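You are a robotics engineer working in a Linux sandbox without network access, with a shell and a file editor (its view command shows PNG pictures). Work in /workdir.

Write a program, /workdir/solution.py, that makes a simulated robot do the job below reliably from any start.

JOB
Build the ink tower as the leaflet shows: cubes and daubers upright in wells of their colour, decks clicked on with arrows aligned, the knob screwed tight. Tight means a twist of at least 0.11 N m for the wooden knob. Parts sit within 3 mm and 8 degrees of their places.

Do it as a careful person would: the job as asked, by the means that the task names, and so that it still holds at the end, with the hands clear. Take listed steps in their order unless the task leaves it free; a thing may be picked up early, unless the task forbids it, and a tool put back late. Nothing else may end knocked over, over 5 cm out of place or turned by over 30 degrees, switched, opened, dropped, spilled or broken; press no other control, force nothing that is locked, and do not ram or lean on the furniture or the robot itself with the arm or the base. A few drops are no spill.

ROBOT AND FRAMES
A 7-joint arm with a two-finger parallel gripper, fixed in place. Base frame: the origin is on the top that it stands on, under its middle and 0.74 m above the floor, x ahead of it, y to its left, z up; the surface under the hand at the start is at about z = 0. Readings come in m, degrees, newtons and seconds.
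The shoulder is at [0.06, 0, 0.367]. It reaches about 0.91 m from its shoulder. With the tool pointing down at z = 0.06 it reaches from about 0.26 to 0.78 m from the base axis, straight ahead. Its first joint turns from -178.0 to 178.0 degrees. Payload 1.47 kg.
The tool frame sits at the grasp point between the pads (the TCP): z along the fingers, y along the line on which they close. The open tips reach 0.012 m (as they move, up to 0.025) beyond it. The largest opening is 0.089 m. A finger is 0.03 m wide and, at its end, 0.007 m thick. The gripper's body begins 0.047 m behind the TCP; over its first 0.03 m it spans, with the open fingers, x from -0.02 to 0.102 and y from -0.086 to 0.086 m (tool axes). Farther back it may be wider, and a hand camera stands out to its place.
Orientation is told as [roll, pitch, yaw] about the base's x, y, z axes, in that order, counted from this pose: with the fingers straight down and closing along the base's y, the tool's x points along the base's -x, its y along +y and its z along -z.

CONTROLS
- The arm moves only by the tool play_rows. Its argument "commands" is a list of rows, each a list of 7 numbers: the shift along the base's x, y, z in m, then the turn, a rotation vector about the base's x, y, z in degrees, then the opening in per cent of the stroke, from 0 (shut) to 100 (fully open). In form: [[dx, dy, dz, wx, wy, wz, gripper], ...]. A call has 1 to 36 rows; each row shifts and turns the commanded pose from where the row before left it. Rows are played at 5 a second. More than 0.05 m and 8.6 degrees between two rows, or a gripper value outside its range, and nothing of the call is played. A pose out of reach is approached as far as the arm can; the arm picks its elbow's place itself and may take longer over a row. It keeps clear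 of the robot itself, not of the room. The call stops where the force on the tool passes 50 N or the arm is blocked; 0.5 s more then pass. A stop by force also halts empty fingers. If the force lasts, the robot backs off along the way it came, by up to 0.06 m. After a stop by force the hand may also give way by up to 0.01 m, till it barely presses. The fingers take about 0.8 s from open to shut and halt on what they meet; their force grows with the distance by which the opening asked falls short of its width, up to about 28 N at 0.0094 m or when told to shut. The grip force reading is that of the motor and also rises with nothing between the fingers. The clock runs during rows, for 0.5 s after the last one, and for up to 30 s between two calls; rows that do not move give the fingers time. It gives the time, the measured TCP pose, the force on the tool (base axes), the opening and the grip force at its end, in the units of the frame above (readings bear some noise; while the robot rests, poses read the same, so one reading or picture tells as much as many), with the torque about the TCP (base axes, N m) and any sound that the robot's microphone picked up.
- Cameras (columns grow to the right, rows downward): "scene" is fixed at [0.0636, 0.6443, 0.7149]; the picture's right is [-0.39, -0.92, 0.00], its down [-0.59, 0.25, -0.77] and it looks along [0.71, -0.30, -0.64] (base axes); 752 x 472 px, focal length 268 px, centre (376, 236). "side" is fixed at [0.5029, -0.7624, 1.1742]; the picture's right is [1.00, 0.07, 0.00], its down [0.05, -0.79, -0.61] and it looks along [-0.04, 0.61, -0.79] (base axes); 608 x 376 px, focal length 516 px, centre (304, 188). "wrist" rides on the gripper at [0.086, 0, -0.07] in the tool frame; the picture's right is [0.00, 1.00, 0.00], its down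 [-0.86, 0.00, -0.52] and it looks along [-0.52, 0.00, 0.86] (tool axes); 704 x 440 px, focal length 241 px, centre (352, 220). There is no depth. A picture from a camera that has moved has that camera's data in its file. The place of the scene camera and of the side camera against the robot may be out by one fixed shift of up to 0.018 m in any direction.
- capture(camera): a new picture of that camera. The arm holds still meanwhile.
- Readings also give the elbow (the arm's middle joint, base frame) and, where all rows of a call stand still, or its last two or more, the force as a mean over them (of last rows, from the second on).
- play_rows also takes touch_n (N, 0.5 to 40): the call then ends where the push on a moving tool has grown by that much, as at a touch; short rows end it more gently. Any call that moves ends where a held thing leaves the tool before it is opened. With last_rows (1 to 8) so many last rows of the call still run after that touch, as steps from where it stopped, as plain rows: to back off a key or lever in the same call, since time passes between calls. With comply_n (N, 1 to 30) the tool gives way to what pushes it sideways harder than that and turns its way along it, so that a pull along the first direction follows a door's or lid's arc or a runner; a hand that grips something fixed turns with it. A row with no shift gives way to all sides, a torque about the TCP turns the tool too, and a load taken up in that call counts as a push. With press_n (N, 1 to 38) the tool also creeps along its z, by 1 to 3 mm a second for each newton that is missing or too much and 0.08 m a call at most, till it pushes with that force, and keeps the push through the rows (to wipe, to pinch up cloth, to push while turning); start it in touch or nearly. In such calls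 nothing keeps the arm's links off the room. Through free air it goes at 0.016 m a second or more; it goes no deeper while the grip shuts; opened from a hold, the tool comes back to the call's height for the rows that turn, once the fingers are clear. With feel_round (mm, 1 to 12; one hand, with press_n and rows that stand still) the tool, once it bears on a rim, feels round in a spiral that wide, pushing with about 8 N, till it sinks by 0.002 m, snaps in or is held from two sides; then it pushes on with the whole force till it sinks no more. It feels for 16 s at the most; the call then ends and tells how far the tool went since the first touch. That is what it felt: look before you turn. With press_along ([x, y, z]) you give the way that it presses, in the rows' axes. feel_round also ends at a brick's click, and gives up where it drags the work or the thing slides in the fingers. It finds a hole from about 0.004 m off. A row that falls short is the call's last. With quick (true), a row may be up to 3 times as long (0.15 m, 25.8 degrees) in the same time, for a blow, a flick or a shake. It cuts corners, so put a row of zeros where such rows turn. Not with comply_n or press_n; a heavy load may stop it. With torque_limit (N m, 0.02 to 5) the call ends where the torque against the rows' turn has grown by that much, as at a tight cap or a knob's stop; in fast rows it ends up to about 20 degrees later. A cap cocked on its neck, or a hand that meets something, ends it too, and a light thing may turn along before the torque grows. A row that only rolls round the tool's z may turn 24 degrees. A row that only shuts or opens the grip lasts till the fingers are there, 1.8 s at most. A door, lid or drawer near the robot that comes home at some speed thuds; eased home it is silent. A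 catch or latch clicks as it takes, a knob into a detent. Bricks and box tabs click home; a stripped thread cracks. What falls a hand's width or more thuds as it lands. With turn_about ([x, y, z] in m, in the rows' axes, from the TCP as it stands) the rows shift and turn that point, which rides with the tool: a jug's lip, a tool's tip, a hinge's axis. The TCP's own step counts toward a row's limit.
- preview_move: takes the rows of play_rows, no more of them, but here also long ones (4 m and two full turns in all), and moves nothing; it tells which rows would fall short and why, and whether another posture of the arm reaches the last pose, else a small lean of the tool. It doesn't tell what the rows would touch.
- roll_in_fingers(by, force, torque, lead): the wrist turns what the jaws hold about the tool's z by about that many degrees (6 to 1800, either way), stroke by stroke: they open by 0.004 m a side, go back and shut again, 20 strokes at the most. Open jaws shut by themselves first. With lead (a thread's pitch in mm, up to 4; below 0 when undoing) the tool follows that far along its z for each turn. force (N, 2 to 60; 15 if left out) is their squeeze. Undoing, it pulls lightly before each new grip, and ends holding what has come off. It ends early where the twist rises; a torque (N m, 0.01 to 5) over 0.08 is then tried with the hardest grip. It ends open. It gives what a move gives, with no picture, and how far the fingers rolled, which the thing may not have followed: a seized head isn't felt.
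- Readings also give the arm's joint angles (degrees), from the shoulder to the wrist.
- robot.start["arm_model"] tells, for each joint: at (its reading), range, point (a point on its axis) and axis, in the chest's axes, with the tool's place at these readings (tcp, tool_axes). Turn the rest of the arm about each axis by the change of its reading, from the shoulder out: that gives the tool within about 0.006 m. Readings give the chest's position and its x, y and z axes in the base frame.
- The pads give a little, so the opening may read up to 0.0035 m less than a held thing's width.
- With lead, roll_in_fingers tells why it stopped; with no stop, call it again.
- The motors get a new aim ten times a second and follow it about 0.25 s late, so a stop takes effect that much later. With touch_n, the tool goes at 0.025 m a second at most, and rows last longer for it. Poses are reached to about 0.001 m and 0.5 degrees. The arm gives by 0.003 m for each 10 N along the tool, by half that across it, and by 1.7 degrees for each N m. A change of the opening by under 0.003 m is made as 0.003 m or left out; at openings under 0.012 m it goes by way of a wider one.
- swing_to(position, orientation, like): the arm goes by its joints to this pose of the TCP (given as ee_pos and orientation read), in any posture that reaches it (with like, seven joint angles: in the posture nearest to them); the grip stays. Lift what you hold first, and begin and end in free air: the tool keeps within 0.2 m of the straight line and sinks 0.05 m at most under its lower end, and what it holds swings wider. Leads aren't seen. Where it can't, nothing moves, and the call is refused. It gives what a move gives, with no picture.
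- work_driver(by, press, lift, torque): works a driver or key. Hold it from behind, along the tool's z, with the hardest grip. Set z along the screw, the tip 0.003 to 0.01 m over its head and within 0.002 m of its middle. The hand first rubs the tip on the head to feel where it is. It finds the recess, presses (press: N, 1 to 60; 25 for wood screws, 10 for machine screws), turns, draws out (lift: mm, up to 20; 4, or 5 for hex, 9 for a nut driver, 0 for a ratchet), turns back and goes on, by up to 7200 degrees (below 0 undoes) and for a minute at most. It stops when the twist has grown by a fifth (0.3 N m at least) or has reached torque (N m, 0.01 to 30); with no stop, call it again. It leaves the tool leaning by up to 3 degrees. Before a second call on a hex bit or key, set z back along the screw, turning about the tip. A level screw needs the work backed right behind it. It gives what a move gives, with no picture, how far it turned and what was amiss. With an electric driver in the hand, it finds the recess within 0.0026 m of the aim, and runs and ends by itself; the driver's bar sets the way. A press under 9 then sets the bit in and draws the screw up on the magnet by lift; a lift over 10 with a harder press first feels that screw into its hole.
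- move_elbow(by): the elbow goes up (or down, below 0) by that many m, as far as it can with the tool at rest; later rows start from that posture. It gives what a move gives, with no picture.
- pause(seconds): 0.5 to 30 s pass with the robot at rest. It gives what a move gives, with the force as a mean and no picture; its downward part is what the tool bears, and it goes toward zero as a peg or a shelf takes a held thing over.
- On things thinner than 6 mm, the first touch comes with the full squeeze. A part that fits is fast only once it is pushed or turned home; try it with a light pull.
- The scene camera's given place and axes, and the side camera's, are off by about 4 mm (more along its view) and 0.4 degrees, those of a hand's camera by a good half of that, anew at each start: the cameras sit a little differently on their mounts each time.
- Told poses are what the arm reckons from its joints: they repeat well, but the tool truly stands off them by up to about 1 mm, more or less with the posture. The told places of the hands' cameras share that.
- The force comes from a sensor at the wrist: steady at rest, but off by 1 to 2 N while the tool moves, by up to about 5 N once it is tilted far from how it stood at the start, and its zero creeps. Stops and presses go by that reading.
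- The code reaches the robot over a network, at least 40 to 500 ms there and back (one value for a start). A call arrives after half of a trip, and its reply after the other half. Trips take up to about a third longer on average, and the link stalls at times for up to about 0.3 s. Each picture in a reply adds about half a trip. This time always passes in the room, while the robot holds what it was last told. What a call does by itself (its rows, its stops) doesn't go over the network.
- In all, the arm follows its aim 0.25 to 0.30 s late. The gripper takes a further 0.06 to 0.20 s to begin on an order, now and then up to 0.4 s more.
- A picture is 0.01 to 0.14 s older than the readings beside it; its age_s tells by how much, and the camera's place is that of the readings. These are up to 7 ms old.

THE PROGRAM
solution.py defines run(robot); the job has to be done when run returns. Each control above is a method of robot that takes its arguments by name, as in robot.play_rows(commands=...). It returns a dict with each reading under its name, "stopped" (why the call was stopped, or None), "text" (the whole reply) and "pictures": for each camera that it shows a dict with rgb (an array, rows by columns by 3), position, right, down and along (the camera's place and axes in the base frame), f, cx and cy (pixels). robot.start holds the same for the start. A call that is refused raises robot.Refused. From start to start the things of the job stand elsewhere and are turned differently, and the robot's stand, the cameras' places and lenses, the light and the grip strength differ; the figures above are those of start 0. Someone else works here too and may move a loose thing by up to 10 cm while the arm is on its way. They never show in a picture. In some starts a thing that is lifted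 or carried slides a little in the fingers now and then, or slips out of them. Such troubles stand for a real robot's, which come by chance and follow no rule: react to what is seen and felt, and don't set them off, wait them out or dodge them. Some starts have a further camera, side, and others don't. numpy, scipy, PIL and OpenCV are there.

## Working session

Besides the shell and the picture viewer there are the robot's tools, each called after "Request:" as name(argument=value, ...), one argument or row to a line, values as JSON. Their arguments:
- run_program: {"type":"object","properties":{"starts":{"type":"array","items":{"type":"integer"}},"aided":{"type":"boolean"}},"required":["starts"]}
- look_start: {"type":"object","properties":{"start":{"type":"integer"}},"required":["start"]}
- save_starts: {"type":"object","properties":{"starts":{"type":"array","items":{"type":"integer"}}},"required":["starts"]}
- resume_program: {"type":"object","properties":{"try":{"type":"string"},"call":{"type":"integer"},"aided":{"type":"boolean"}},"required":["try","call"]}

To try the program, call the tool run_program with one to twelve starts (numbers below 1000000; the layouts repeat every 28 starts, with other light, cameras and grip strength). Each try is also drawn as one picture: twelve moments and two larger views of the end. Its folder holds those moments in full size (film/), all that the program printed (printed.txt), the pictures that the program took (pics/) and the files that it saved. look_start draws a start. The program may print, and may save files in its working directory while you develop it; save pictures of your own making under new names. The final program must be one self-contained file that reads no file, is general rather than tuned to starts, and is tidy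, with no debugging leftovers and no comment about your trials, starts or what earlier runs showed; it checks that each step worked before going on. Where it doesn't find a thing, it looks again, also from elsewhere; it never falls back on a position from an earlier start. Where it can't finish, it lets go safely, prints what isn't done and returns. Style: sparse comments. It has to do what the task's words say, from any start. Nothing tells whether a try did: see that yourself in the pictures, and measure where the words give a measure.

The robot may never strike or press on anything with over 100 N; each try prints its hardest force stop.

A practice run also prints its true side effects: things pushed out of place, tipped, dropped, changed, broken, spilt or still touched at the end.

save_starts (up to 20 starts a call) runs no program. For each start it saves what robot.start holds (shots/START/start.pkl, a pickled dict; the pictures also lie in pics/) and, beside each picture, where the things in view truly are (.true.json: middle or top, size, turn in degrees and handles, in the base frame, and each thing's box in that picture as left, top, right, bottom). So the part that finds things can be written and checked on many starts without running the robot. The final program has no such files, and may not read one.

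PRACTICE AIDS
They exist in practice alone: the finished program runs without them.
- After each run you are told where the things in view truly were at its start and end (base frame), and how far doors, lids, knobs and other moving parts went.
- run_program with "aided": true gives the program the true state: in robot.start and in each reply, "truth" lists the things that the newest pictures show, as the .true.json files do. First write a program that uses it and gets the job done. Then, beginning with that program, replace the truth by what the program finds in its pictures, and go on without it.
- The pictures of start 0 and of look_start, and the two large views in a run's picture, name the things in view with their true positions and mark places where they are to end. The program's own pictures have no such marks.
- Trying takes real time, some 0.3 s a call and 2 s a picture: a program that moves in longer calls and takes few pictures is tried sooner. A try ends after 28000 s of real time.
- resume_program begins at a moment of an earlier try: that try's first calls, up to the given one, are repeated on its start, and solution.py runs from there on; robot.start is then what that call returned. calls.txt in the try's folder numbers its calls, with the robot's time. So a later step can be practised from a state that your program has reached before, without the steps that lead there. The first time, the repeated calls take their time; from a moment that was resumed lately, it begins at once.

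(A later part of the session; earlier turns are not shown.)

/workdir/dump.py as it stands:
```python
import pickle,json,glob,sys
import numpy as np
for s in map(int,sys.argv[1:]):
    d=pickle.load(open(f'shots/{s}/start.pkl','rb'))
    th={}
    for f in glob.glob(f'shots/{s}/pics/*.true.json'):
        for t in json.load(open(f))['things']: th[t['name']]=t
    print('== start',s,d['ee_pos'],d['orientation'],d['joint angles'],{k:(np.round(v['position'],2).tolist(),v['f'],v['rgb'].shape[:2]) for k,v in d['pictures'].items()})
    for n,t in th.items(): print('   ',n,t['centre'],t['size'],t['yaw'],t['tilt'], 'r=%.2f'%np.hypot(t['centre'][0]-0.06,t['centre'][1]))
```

View /workdir/lay.png

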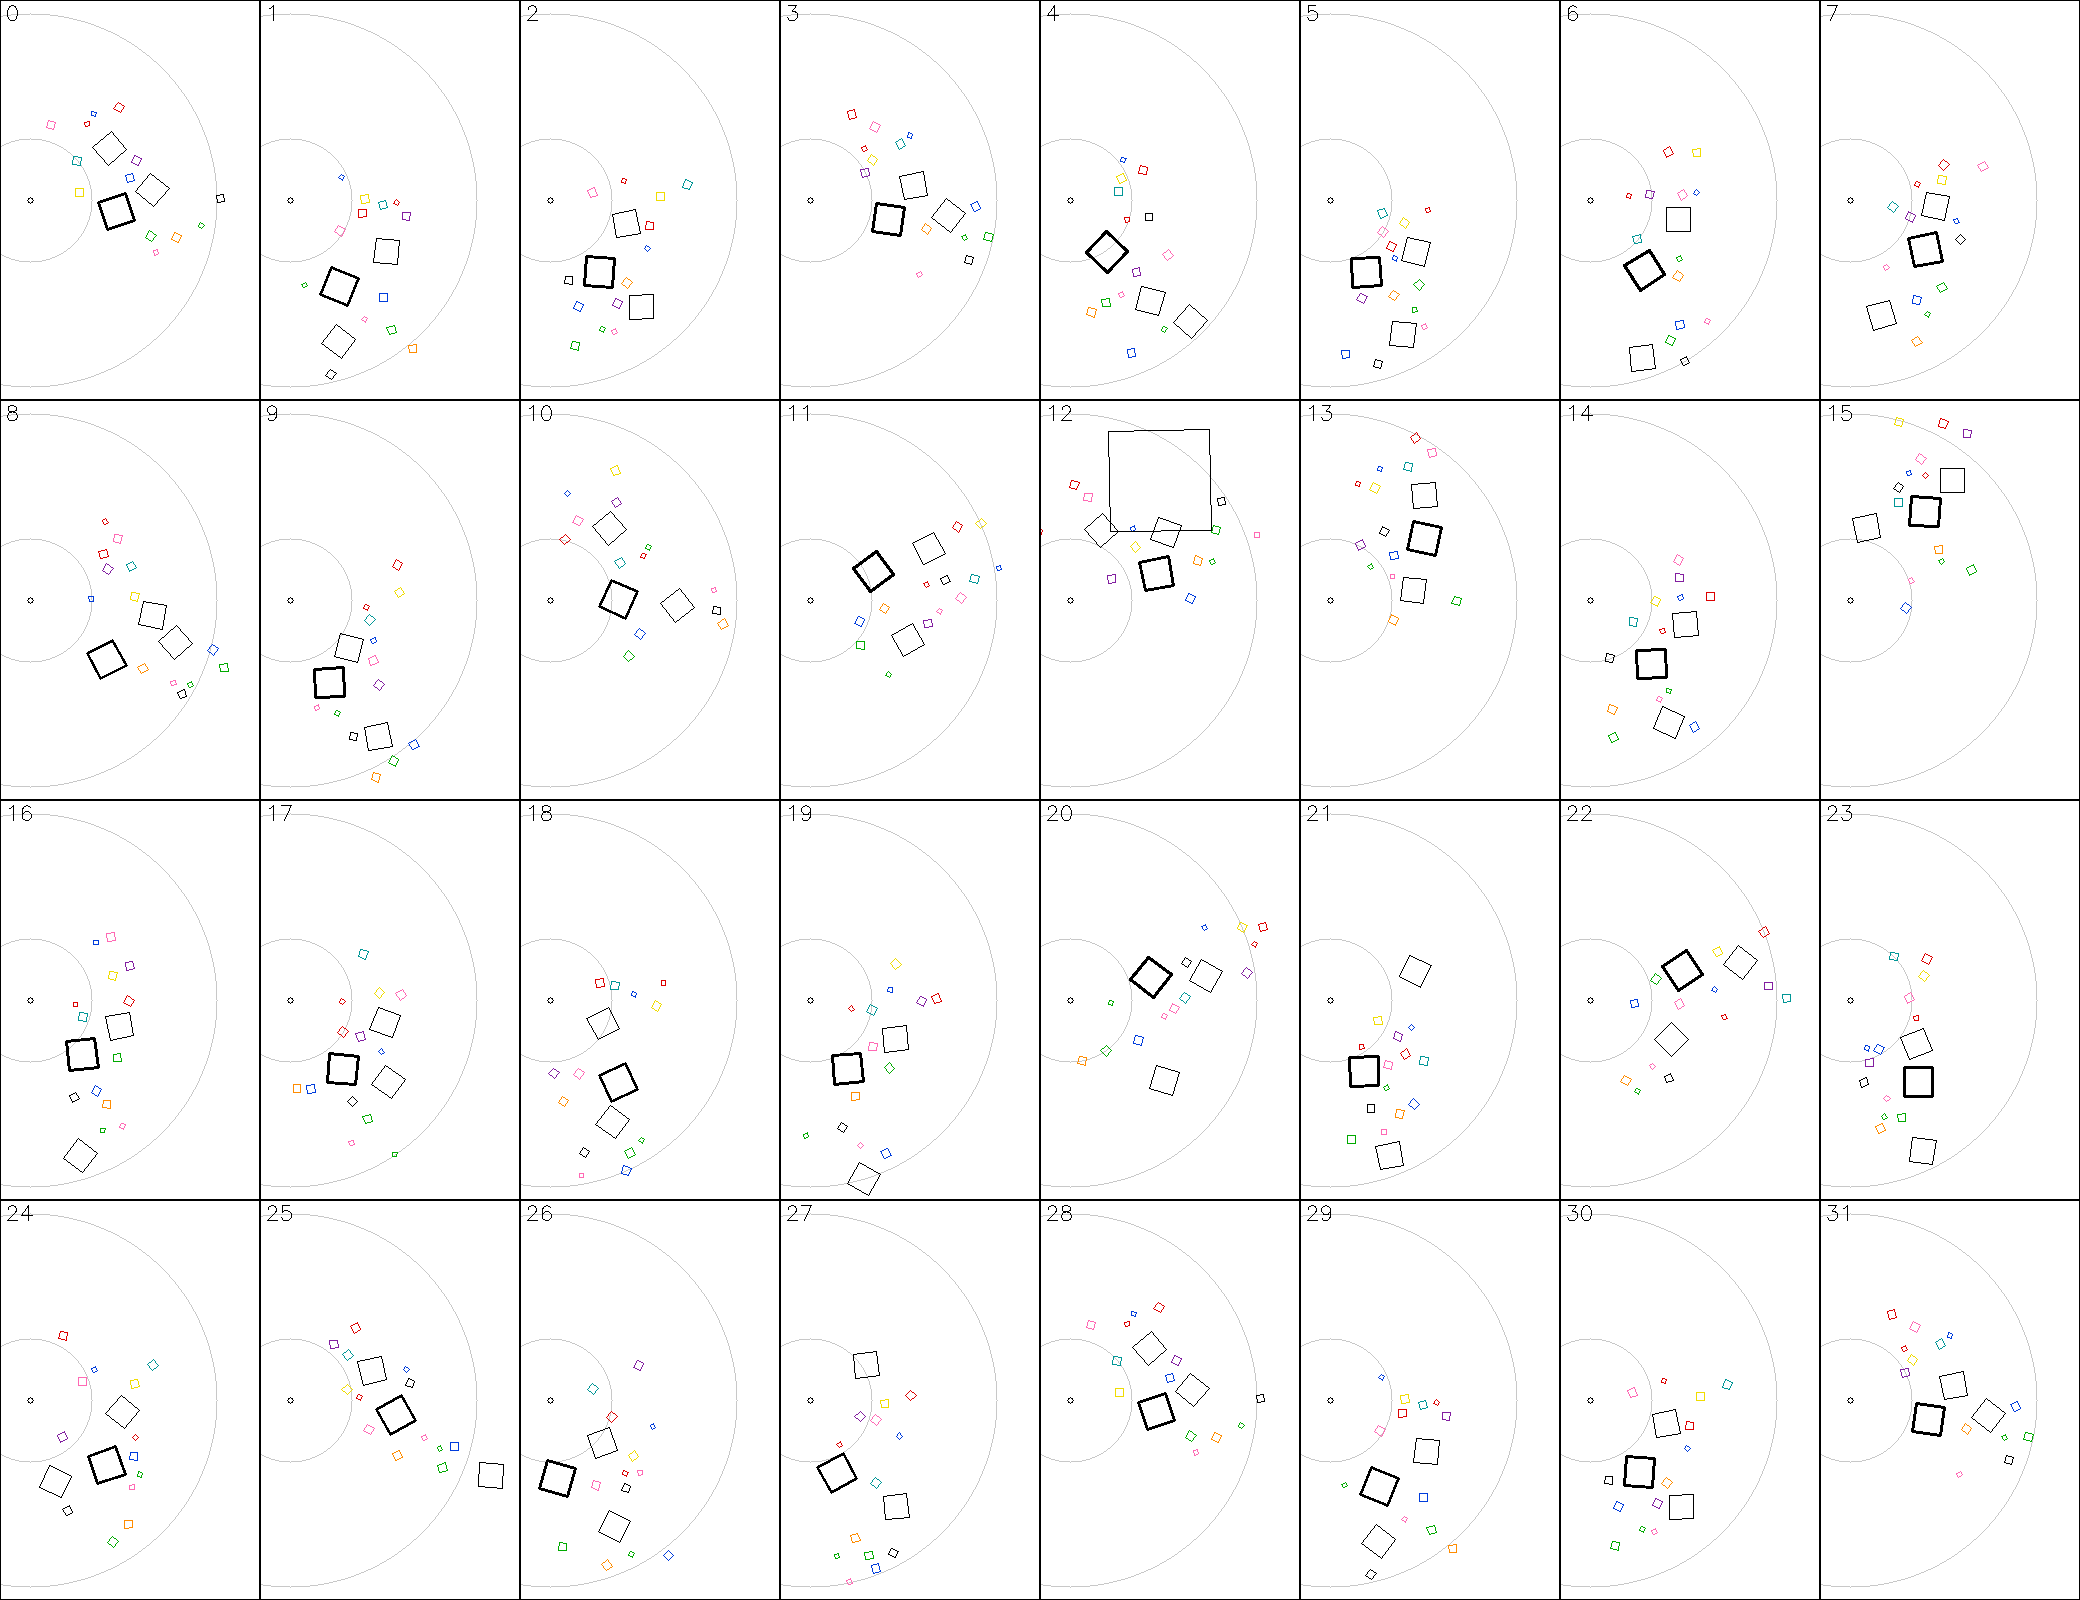

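```bash
cd /workdir; cat > mont.py <<'E'
import pickle,sys,numpy as np,cv2
cam=sys.argv[1]; ss=list(map(int,sys.argv[2:]))
t=[]
for s in ss:
    d=pickle.load(open(f'shots/{s}/start.pkl','rb'))
    im=d['pictures'][cam]['rgb'][...,::-1].copy()
    cv2.putText(im,str(s),(5,25),0,.9,(0,0,255),2); t.append(im)
while len(t)%3: t.append(t[0]*0)
cv2.imwrite('m.png',np.vstack([np.hstack(t[i:i+3]) for i in range(0,len(t),3)]))
E
python3 mont.py scene 1 2 3 4 5 6 8 12 15; cp m.png m1.png; python3 mont.py wrist 1 2 3 4 5 6 8 12 15; python3 dump.py 12
```

```text
== start 12 [0.4347, 0.3004, 0.2994] [0.0, 0.0, 0.0] [31.3, 3.6, 7.6, 117.4, -0.6, 59.0, -140.8] {'scene': ([0.4, -0.48, 0.72], 388.4, (472, 752)), 'wrist': ([0.35, 0.3, 0.37], 241.1, (440, 704)), 'side': ([1.08, -0.4, 1.04], 516.5, (376, 608))}
    tower base [0.361, 0.109, 0.03] [0.12, 0.12, 0.059] 11.0 0 r=0.32
    sealed pink cube [0.075, 0.428, 0.011] [0.032, 0.032, 0.021] 175.0 0 r=0.43
    sealed orange cube [0.533, 0.163, 0.011] [0.032, 0.032, 0.021] 71.0 0 r=0.50
    sealed red cube [0.017, 0.479, 0.011] [0.032, 0.032, 0.021] -110.0 0 r=0.48
    sealed purple cube [0.173, 0.088, 0.011] [0.032, 0.032, 0.021] 95.0 0 r=0.14
    sealed yellow cube [0.273, 0.222, 0.011] [0.032, 0.032, 0.021] -140.0 0 r=0.31
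    sealed green cube [0.608, 0.291, 0.011] [0.032, 0.032, 0.021] -106.0 0 r=0.62
    sealed blue cube [0.502, 0.007, 0.011] [0.032, 0.032, 0.021] -112.0 0 r=0.44
    pink dauber [0.779, 0.271, 0.02] [0.018, 0.018, 0.04] -2.0 0 r=0.77
    red dauber [-0.125, 0.284, 0.02] [0.018, 0.018, 0.04] 170.0 0 r=0.34
    green dauber [0.595, 0.16, 0.02] [0.018, 0.018, 0.04] 114.0 0 r=0.56
    blue dauber [0.263, 0.298, 0.02] [0.018, 0.018, 0.04] -68.0 0 r=0.36
    cube deck [0.132, 0.29, 0.025] [0.1, 0.1, 0.049] -49.0 0 r=0.30
    dauber deck [0.401, 0.281, 0.033] [0.1, 0.1, 0.066] 71.0 0 r=0.44
    wooden knob [0.631, 0.41, 0.015] [0.03, 0.03, 0.029] 14.0 0 r=0.70
    leaflet [0.376, 0.497, 0.133] [0.42, 0.193, 0.265] 1.0 0 r=0.59
```

View /workdir/m1.png

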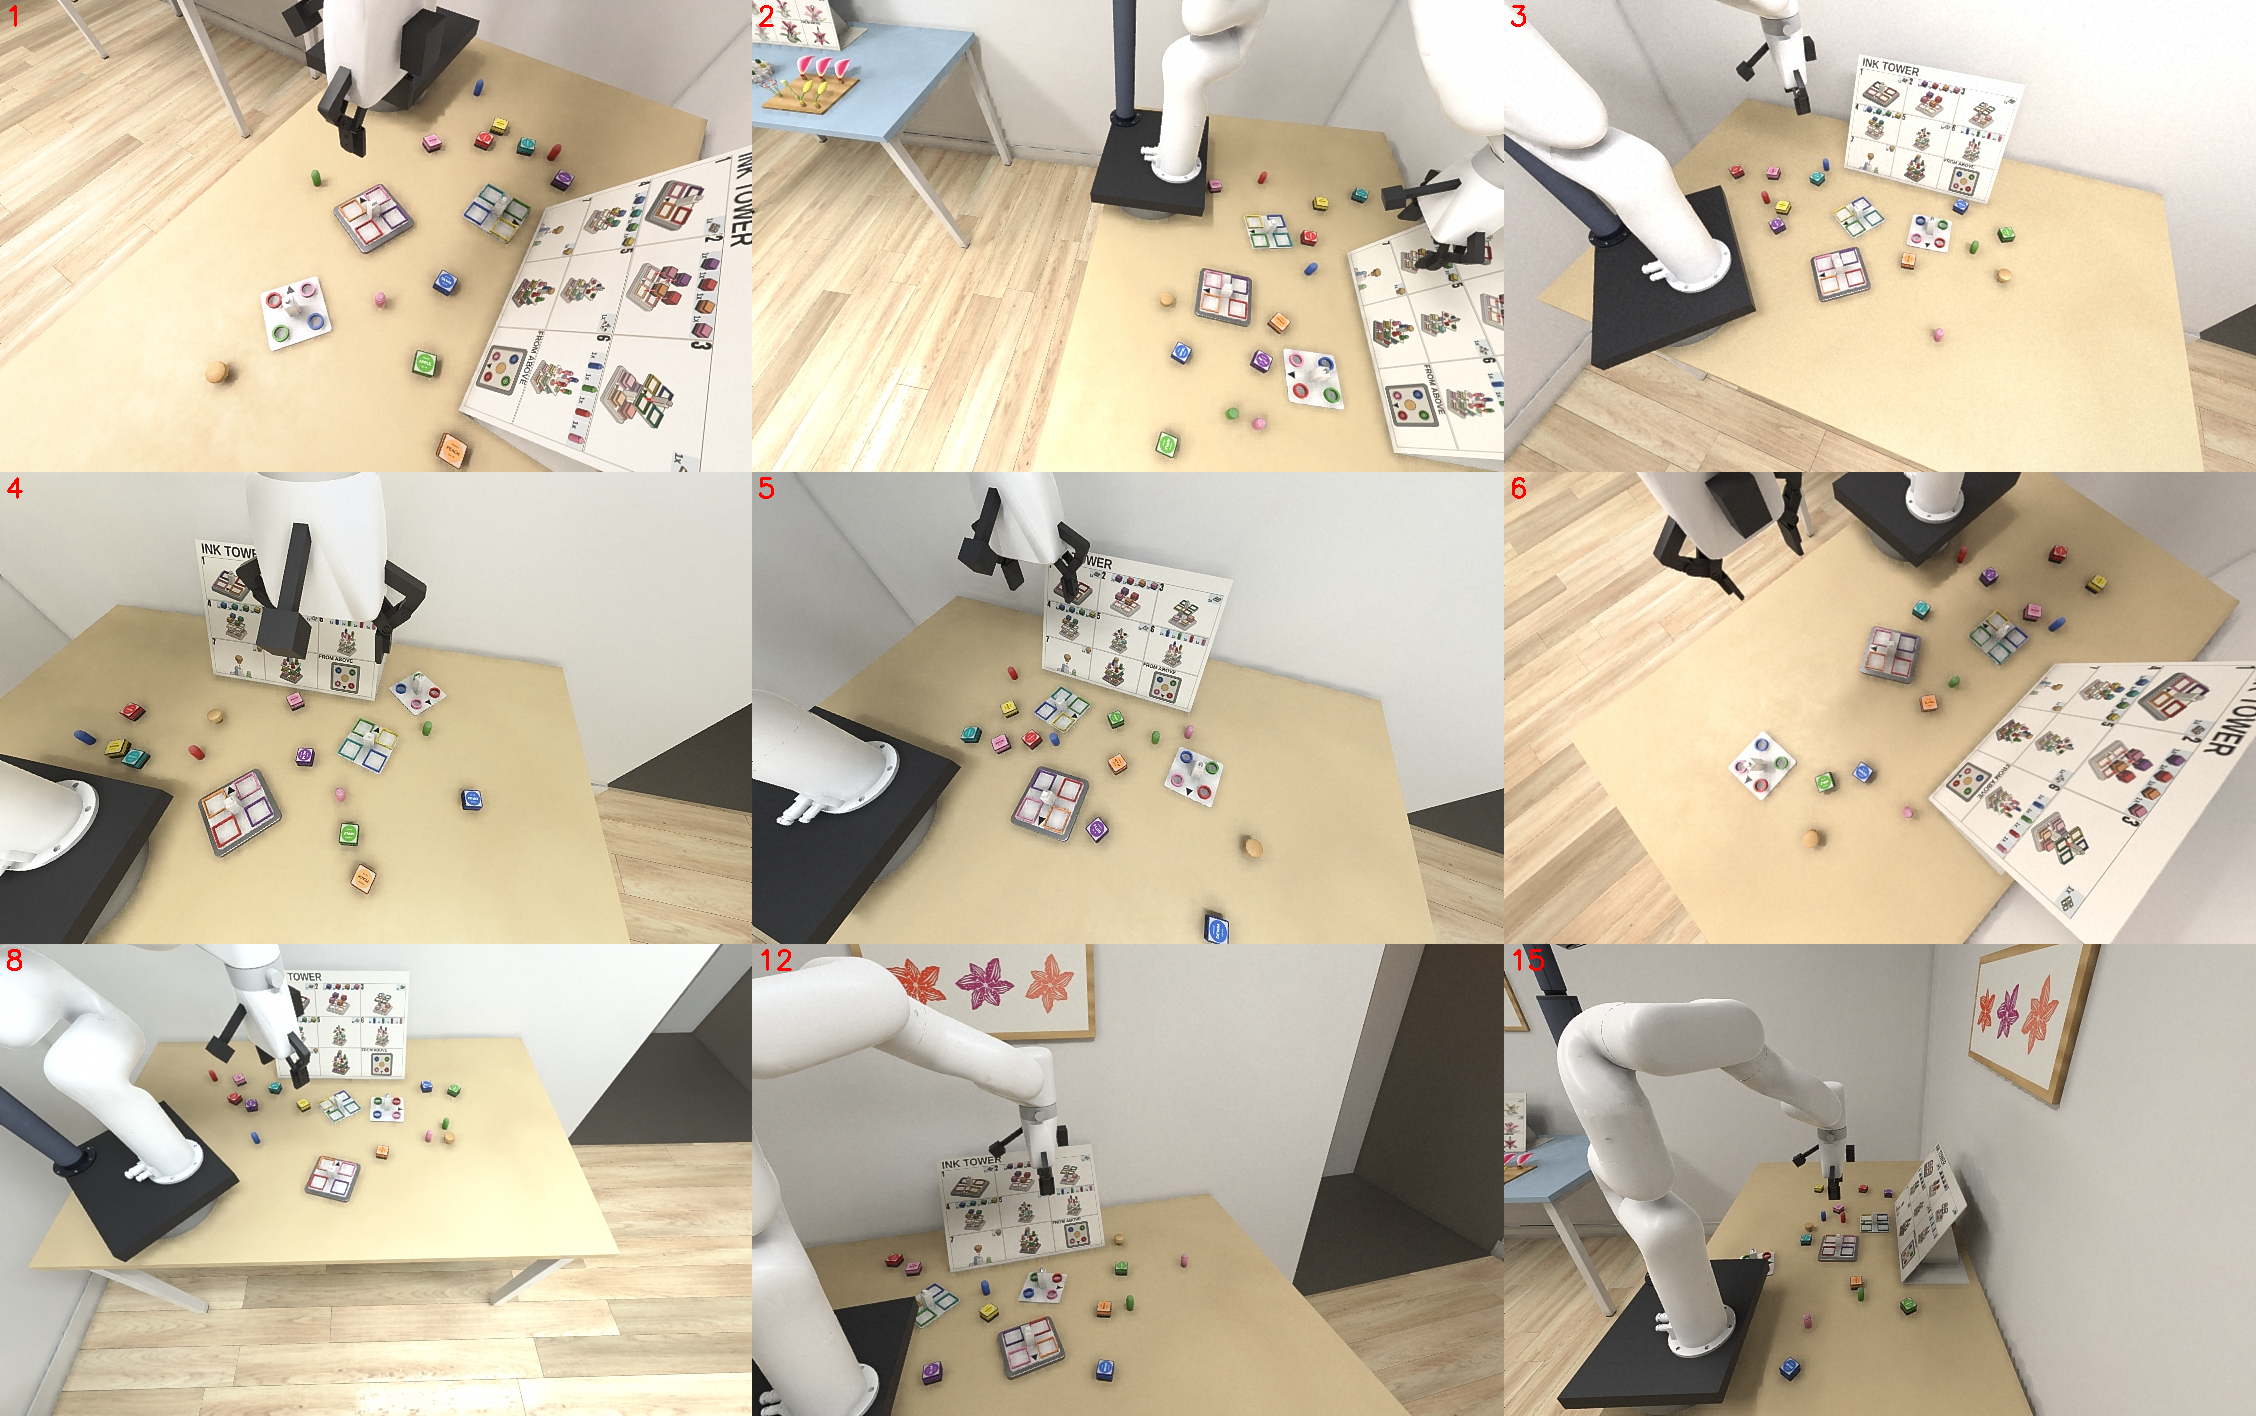

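View /workdir/m.png

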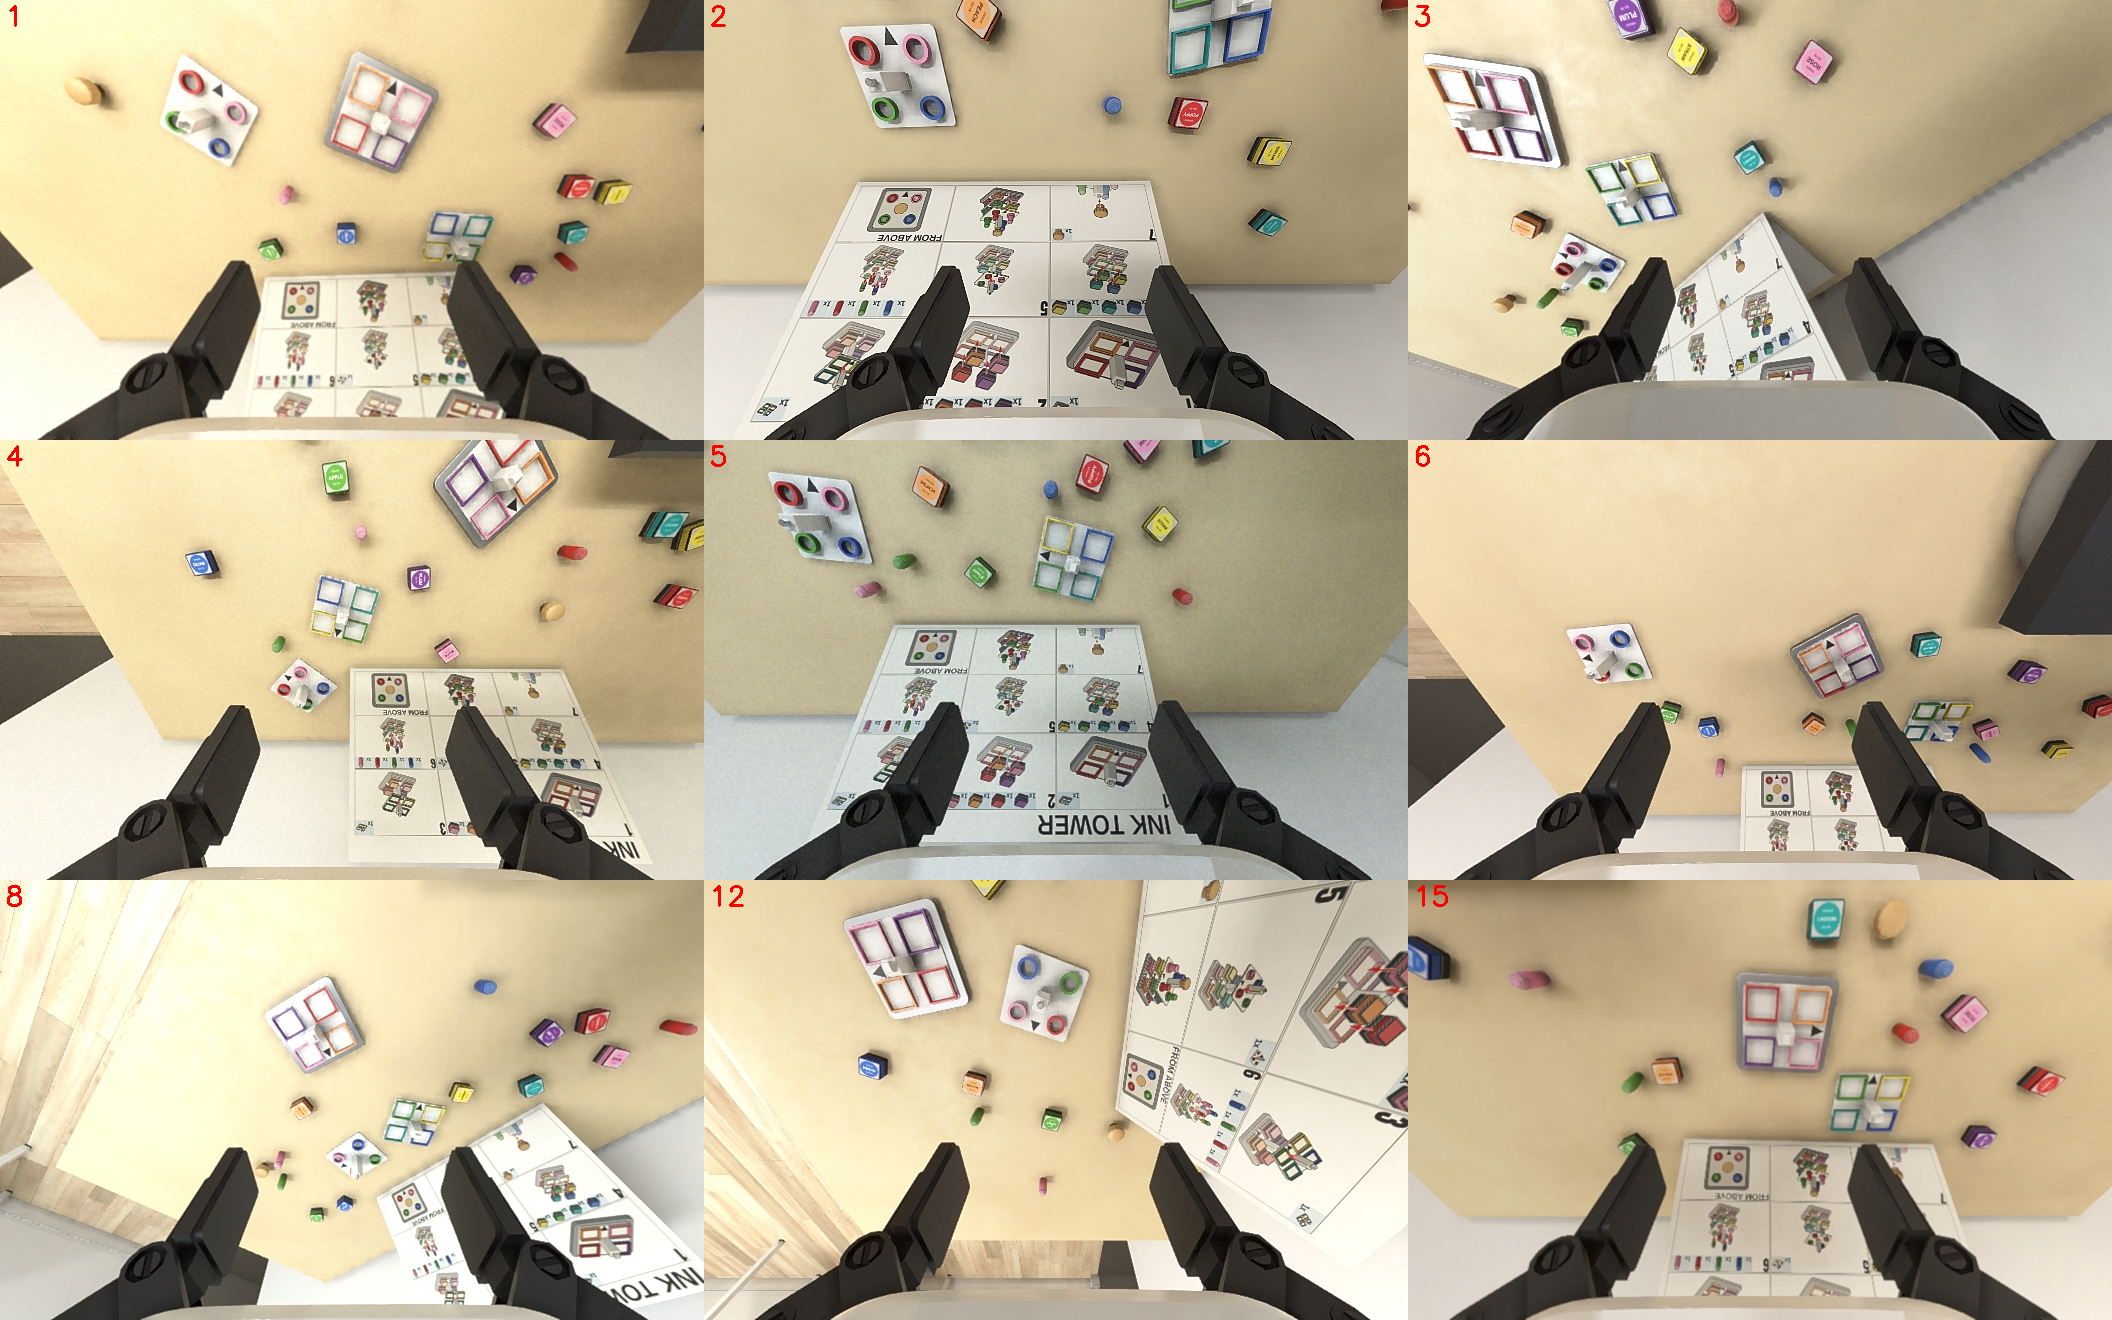

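```bash
cd /workdir; cat > exlib.py <<'E'
import numpy as np, pickle, os, json
from scipy.spatial.transform import Rotation as Rot
R0=np.diag([-1.,1,-1])
def Rof(o): return Rot.from_euler('xyz',o,degrees=True).as_matrix()@R0
def Rz(a): return Rot.from_euler('z',a,degrees=True).as_matrix()
def Ry(a): return Rot.from_euler('y',a,degrees=True).as_matrix()
class X:
    def __init__(s,robot):
        s.r=robot; s.last=robot.start; s.p=np.array(robot.start['ee_pos']); s.R=Rof(robot.start['orientation']); s.g=100; s.n=0
    def rows(s,p,R,g=None,step=.04,ang=8):
        g=s.g if g is None else g
        d=np.array(p)-s.p; w=Rot.from_matrix(R@s.R.T).as_rotvec(degrees=True)
        n=int(max(1,np.ceil(np.linalg.norm(d)/step),np.ceil(np.linalg.norm(w)/ang)))
        return [[*(d/n),*(w/n),g]]*n
    def go(s,p,R=None,g=None,step=.04,show=True,**kw):
        R=s.R if R is None else R
        rows=s.rows(p,R,g,step)
        rows=[[float(v) for v in r] for r in rows]
        for i in range(0,len(rows),36):
            s.last=s.r.play_rows(commands=rows[i:i+36],**kw)
        if g is not None: s.g=g
        if show: print('go',np.round(p,4),'->',s.last['text'].replace('\n',' | '), list(s.last.get('pictures',{})))
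        s.p=np.array(s.last['ee_pos']); s.R=Rof(s.last['orientation'])
        return s.last
    def snap(s,name,cam='wrist'):
        o=s.r.capture(camera=cam)
        pickle.dump(o,open(f'{s.n:02d}_{name}.pkl','wb')); s.n+=1
        return o
E
cp exlib.py solution.py; cat >> solution.py <<'E'
def run(robot):
    x=X(robot)
    T={t['name']:t for t in robot.start['truth']}
    print(T.get('leaflet'), os.getcwd())
    o=x.snap('a'); print(o['text'], o.keys())
    for y in (-0.1,-0.23,-0.36):
        x.go([0.42,y,0.2],Ry(-20)@R0); x.snap('leaf')
    for y in (-0.36,-0.23,-0.1):
        x.go([0.43,y,0.13],Ry(-20)@R0); x.snap('leaf')
    x.go([0.35,-0.2,0.2],R0)
    for n in ('tower base','cube deck','dauber deck','wooden knob','blue dauber','sealed orange cube'):
        c=np.array(T[n]['centre']); h=T[n]['size'][2]
        x.go([c[0],c[1],0.15],R0)
        x.go([c[0]+.01,c[1],h+0.035],R0); x.snap(n.replace(' ','_'))
        x.go([c[0]+0.045,c[1],h+0.04],Ry(25)@R0) if c[0]>0.3 else None
        x.snap(n.replace(' ','_')+'2')
        x.go([c[0],c[1],0.15],R0)
    for g in (80,60,40,30,20,10,0):
        x.go(x.p,x.R,g); x.snap(f'g{g}')
E
```

```text
(no output)
```

Request:
run_program(
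  starts=[2],
  aided=true,
)

```text
start 2: the program ran to its end; ended at 61 s after 62 calls; force stops 0; side effects: none; picture: runs/003_start2/film.png
truly, at the start (base frame, m): tower base middle [0.206, -0.299, 0.03], turned -94.0 degrees; sealed pink cube middle [0.177, 0.031, 0.011], turned -162.0 degrees; sealed orange cube middle [0.322, -0.345, 0.011], turned -38.0 degrees; sealed red cube middle [0.415, -0.107, 0.011], turned -95.0 degrees; sealed purple cube middle [0.28, -0.433, 0.011], turned 157.0 degrees; sealed yellow cube middle [0.461, 0.014, 0.011], turned -2.0 degrees; sealed green cube middle [0.106, -0.607, 0.011], turned -102.0 degrees; sealed teal cube middle [0.573, 0.063, 0.011], turned 160.0 degrees; sealed blue cube middle [0.119, -0.444, 0.011], turned -112.0 degrees; pink dauber middle [0.268, -0.548, 0.02], turned -150.0 degrees; red dauber middle [0.309, 0.079, 0.02], turned -16.0 degrees; green dauber middle [0.219, -0.539, 0.02], turned 155.0 degrees; blue dauber middle [0.405, -0.202, 0.02], turned -129.0 degrees; cube deck middle [0.317, -0.098, 0.025], turned -79.0 degrees; dauber deck middle [0.381, -0.446, 0.033], turned -88.0 degrees; wooden knob middle [0.078, -0.335, 0.015], turned 178.0 degrees
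truly, at the end (base frame, m): tower base middle [0.206, -0.299, 0.03], turned -94.0 degrees; sealed pink cube middle [0.177, 0.031, 0.011], turned -162.0 degrees; sealed orange cube middle [0.322, -0.345, 0.011], turned -38.0 degrees; sealed red cube middle [0.415, -0.107, 0.011], turned -95.0 degrees; sealed purple cube middle [0.28, -0.433, 0.011], turned 157.0 degrees; sealed yellow cube middle [0.461, 0.014, 0.011], turned -2.0 degrees; sealed green cube middle [0.106, -0.607, 0.011], turned -102.0 degrees; sealed teal cube middle [0.573, 0.063, 0.011], turned 160.0 degrees; sealed blue cube middle [0.119, -0.444, 0.011], turned -112.0 degrees; pink dauber middle [0.268, -0.548, 0.02], turned -150.0 degrees; red dauber middle [0.309, 0.079, 0.02], turned -16.0 degrees; green dauber middle [0.219, -0.539, 0.02], turned 155.0 degrees; blue dauber middle [0.405, -0.202, 0.02], turned -129.0 degrees; cube deck middle [0.317, -0.098, 0.025], turned -79.0 degrees; dauber deck middle [0.381, -0.446, 0.033], turned -88.0 degrees; wooden knob middle [0.078, -0.335, 0.015], turned 178.0 degrees
.1492] | orientation: [-0.1, 0.0, -0.1] | ft_force: [-0.4, -0.1, 0.0] | mean force: [-0.18, -0.19, 0.12] | wrist_torque: [0.02, -0.06, 0.01] | width: 0.036 | finger_force: 0.1 | joint angles: [-36.0, 11.7, -16.3, 136.5, 5.9, 32.4, 123.1] | elbow: [0.1389, -0.076, 0.644] | joints allow a turn about the tool's z of: [90.0, -310.0] | chest position: [-0.0001, 0.0001, 0.367] | chest axes: [[1.0, 0.0, 0.0], [0.0, 1.0, 0.0], [0.0, 0.0, 1.0]] []
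go [ 0.3223 -0.3448  0.1492] -> time: 57.3 | ee_pos: [0.3223, -0.3448, 0.1492] | orientation: [-0.1, 0.0, -0.1] | ft_force: [-0.2, -0.2, -0.1] | mean force: [-0.21, -0.19, 0.12] | wrist_torque: [0.03, -0.03, 0.01] | width: 0.0269 | finger_force: 0.1 | joint angles: [-36.0, 11.7, -16.3, 136.5, 5.9, 32.4, 123.1] | elbow: [0.1389, -0.076, 0.644] | joints allow a turn about the tool's z of: [90.0, -310.0] | chest position: [-0.0001, 0.0001, 0.367] | chest axes: [[1.0, 0.0, 0.0], [0.0, 1.0, 0.0], [0.0, 0.0, 1.0]] []
go [ 0.3223 -0.3448  0.1492] -> time: 58.5 | ee_pos: [0.3223, -0.3444, 0.1493] | orientation: [-0.1, 0.0, -0.1] | ft_force: [-0.1, -0.3, 0.4] | mean force: [-0.2, -0.21, 0.13] | wrist_torque: [0.05, -0.02, 0.0] | width: 0.018 | finger_force: 0.1 | joint angles: [-36.0, 11.7, -16.3, 136.5, 5.9, 32.4, 123.1] | elbow: [0.1389, -0.076, 0.644] | joints allow a turn about the tool's z of: [90.0, -310.0] | chest position: [-0.0001, 0.0001, 0.367] | chest axes: [[1.0, 0.0, 0.0], [0.0, 1.0, 0.0], [0.0, 0.0, 1.0]] []
go [ 0.3223 -0.3444  0.1493] -> time: 59.8 | ee_pos: [0.3223, -0.3445, 0.1493] | orientation: [-0.1, 0.0, -0.1] | ft_force: [-0.4, -0.4, 0.2] | mean force: [-0.2, -0.21, 0.16] | wrist_torque: [0.05, -0.05, 0.01] | width: 0.008 | finger_force: 0.1 | joint angles: [-36.0, 11.7, -16.3, 136.5, 5.9, 32.4, 123.1] | elbow: [0.1389, -0.076, 0.644] | joints allow a turn about the tool's z of: [90.0, -310.0] | chest position: [-0.0001, 0.0001, 0.367] | chest axes: [[1.0, 0.0, 0.0], [0.0, 1.0, 0.0], [0.0, 0.0, 1.0]] []
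go [ 0.3223 -0.3445  0.1493] -> time: 61.0 | ee_pos: [0.3223, -0.3444, 0.1493] | orientation: [-0.1, 0.0, -0.1] | ft_force: [-0.3, -0.1, 0.2] | mean force: [-0.19, -0.23, 0.11] | wrist_torque: [0.02, -0.05, 0.0] | width: 0.0 | finger_force: 22.9 | joint angles: [-36.0, 11.7, -16.3, 136.5, 5.9, 32.4, 123.1] | elbow: [0.1389, -0.076, 0.644] | joints allow a turn about the tool's z of: [90.0, -310.0] | chest position: [-0.0001, 0.0001, 0.367] | chest axes: [[1.0, 0.0, 0.0], [0.0, 1.0, 0.0], [0.0, 0.0, 1.0]] []
```

```bash
cd /workdir; ls runs/003_start2 runs/003_start2/pics | head -120; head -c 3500 runs/003_start2/printed.txt; head -20 runs/003_start2/calls.txt
```

```text
runs/003_start2:
00_a.pkl
01_leaf.pkl
02_leaf.pkl
03_leaf.pkl
04_leaf.pkl
05_leaf.pkl
06_leaf.pkl
07_tower_base.pkl
08_tower_base2.pkl
09_cube_deck.pkl
10_cube_deck2.pkl
11_dauber_deck.pkl
12_dauber_deck2.pkl
13_wooden_knob.pkl
14_wooden_knob2.pkl
15_blue_dauber.pkl
16_blue_dauber2.pkl
17_sealed_orange_cube.pkl
18_sealed_orange_cube2.pkl
19_g80.pkl
20_g60.pkl
21_g40.pkl
22_g30.pkl
23_g20.pkl
24_g10.pkl
25_g0.pkl
calls.txt
film
film.png
pics
printed.txt
solution.py

runs/003_start2/pics:
000_scene.json
000_scene.png
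000_side.json
000_side.png
000_wrist.json
000_wrist.png
001_wrist.json
001_wrist.png
003_wrist.json
003_wrist.png
005_wrist.json
005_wrist.png
008_wrist.json
008_wrist.png
010_wrist.json
010_wrist.png
012_wrist.json
012_wrist.png
015_wrist.json
015_wrist.png
019_wrist.json
019_wrist.png
020_wrist.json
020_wrist.png
025_wrist.json
025_wrist.png
028_wrist.json
028_wrist.png
033_wrist.json
033_wrist.png
035_wrist.json
035_wrist.png
040_wrist.json
040_wrist.png
041_wrist.json
041_wrist.png
046_wrist.json
046_wrist.png
048_wrist.json
048_wrist.png
053_wrist.json
053_wrist.png
055_wrist.json
055_wrist.png
059_wrist.json
059_wrist.png
061_wrist.json
061_wrist.png
063_wrist.json
063_wrist.png
065_wrist.json
065_wrist.png
068_wrist.json
068_wrist.png
070_wrist.json
070_wrist.png
072_wrist.json
072_wrist.png
None /workdir/runs/003_start2
taken dict_keys(['stopped', 'text', 'taken', 'truth', 'pictures'])
go [ 0.42 -0.1   0.2 ] -> time: 1.9 | ee_pos: [0.4202, -0.1001, 0.1997] | orientation: [-0.2, -20.1, 0.2] | ft_force: [-0.1, 0.0, 0.3] | wrist_torque: [-0.03, -0.01, 0.0] | width: 0.0887 | finger_force: 0.0 | joint angles: [-28.1, -13.8, 15.9, 161.8, 33.6, 13.9, 136.5] | elbow: [0.0482, 0.0219, 0.664] | joints allow a turn about the tool's z of: [60.0, -360.0] | chest position: [-0.0001, 0.0001, 0.367] | chest axes: [[1.0, 0.0, 0.0], [0.0, 1.0, 0.0], [0.0, 0.0, 1.0]] []
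go [ 0.42 -0.23  0.2 ] -> time: 3.6 | ee_pos: [0.4193, -0.2301, 0.2002] | orientation: [0.3, -19.9, -0.1] | ft_force: [-0.1, 0.2, -0.5] | wrist_torque: [-0.02, -0.03, 0.0] | width: 0.0887 | finger_force: 0.0 | joint angles: [-35.3, -2.9, 1.6, 149.0, 33.6, 20.5, 116.1] | elbow: [0.0921, -0.0209, 0.6619] | joints allow a turn about the tool's z of: [60.0, -290.0] | chest position: [-0.0001, 0.0001, 0.367] | chest axes: [[1.0, -0.0001, 0.0], [0.0001, 1.0, 0.0], [0.0, 0.0, 1.0]] []
go [ 0.42 -0.36  0.2 ] -> time: 6.0 | ee_pos: [0.4205, -0.36, 0.2007] | orientation: [-0.2, -19.9, 0.1] | ft_force: [0.3, 0.0, 0.2] | wrist_torque: [-0.01, 0.05, -0.01] | width: 0.0887 | finger_force: 0.0 | joint angles: [-42.2, 11.5, -5.8, 129.6, 33.5, 29.3, 104.1] | elbow: [0.1378, -0.0781, 0.644] | joints allow a turn about the tool's z of: [70.0, -350.0] | chest position: [-0.0001, 0.0001, 0.367] | chest axes: [[1.0, 0.0, 0.0], [0.0, 1.0, 0.0], [0.0, 0.0, 1.0]] []
go [ 0.43 -0.36  0.13] -> time: 7.4 | ee_pos: [0.4306, -0.3595, 0.13] | orientation: [0.2, -19.9, -0.1] | ft_force: [0.0, -0.3, 0.0] | wrist_torque: [0.02, 0.0, 0.0] | width: 0.0887 | finger_force: 0.0 | joint angles: [-46.6, 22.5, 1.1, 127.6, 42.1, 20.9, 96.0] | elbow: [0.171, -0.116, 0.618] | joints allow a turn about the tool's z of: [90.0, -350.0] | chest position: [-0.0001, 0.0001, 0.367] | chest axes: [[1.0, 0.0, 0.0], [0.0, 1.0, 0.0], [0.0, 0.0, 1.0]] []
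go [ 0.43 -0.23  0.13] -> time: 9.9 | ee_pos: [0.4301, -0.2314, 0.1301] | orientation: [0.2, -19.9, -0.1] | ft_force: [-0.4, -0.1, 0.0] | wrist_torque: [0.0, -0.05, 0.01] | width: 0.0887 | finger_force: 0.1 | joint angles: [-38.5, 12.0, 9.1, 145.0, 54.0, 9.9, 97.8] | elbow: [0.1521, -0.063, 0.643] | joints allow a turn about the tool's z of: [80.0, -360.0] | chest position: [-0.0001, 0.0001, 0.367] | chest axes: [[1.0, 0.0, 0.0], [0.0, 1.0, 0.0], [0.0, 0.0, 1.0]] []
go [ 0.43 -0.1   0.13] -> time: 11.5 | ee_pos: [0.4297, -0.0991, 0.1299] | orientation: [-0.4, -20.1, 0.2] | ft_force: [0.2, 0.0, -0.3] | wrist_torque: [0.0, 0.01, 0.01] | width: 0.0887 | finger_force: 0.1 | joint angles: [-27.4, 6.8, 22.6, 154.0, 74.0, -1.1, 100.3] | elbow: [0.143, -0.0201, 0.652] | joints allow a turn about the tool's z of: [80.0, -360.0] | chest position: [-0.0001, 0.0001, 0.367] | chest axes: [[1.0, 0.0, 0.0], [0.0, 1.0, 0.0], [0.0, 0.0, 1.0]] []
go [ 0.35 -0.2   0.2 ] -> time: 13.5 | ee_pos: [0.3507, -0.2011, 0.1998] | orientation: [0.2, -0.3, -0.2] | ft_force: [0.0, -0.2, 0.3] | wrist_torque: [0.02, 0.0, 0.0] | width: 0.0887 | finger_force: 0.0 | joint angles: [-38.7, -9.8, 4.0, 151.0, 1.6, 38.7, 144.2] | elbow: [0.064, 0.0019, 0.665] | joints allow a turn about the tool's z of: [30.0, -330.0] | chest position: [-0.0001, 0.0001, 0.367] | chest axes: [[1.0, -0.0001, 0.0], [0.0001, 1.0, 0.0], [0.0, 0.0, 1.0]] []
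go [ 0.206 -0.299  0.15 ] -> time: 15.2 | ee_pos: [0.2052, -0.2981, 0.1498] | orientatio1 0.1 s capture
2 1.9 s play_rows
3 2.0 s capture
4 3.6 s play_rows
5 3.8 s capture
6 6.0 s play_rows
7 6.2 s capture
8 7.4 s play_rows
9 7.6 s capture
10 9.9 s play_rows
11 10.0 s capture
12 11.5 s play_rows
13 11.7 s capture
14 13.5 s play_rows
15 15.2 s play_rows
16 16.2 s play_rows
17 16.4 s capture
18 16.6 s capture
19 17.7 s play_rows
20 19.5 s play_rows
```

```bash
cd /workdir; cat > mp.py <<'E'
import pickle,sys,numpy as np,cv2,os
out=sys.argv[1]; nc=int(sys.argv[2]); rot=sys.argv[3]=='r'
t=[]
for f in sys.argv[4:]:
    if f.endswith('.pkl'): im=list(pickle.load(open(f,'rb'))['pictures'].values())[0]['rgb'][...,::-1].copy()
    else: im=cv2.imread(f)
    if rot: im=im[::-1,::-1].copy()
    cv2.putText(im,os.path.basename(f)[:-4],(5,20),0,.6,(0,0,255),1); t.append(im)
while len(t)%nc: t.append(t[0]*0)
cv2.imwrite(out,np.vstack([np.hstack(t[i:i+nc]) for i in range(0,len(t),nc)]))
E
python3 mp.py m.png 3 r runs/003_start2/0[1-6]_leaf.pkl; python3 mp.py m1.png 3 n runs/003_start2/{07,09,10,11,12,13,15,16,17}_*.pkl
```

```text
(no output)
```

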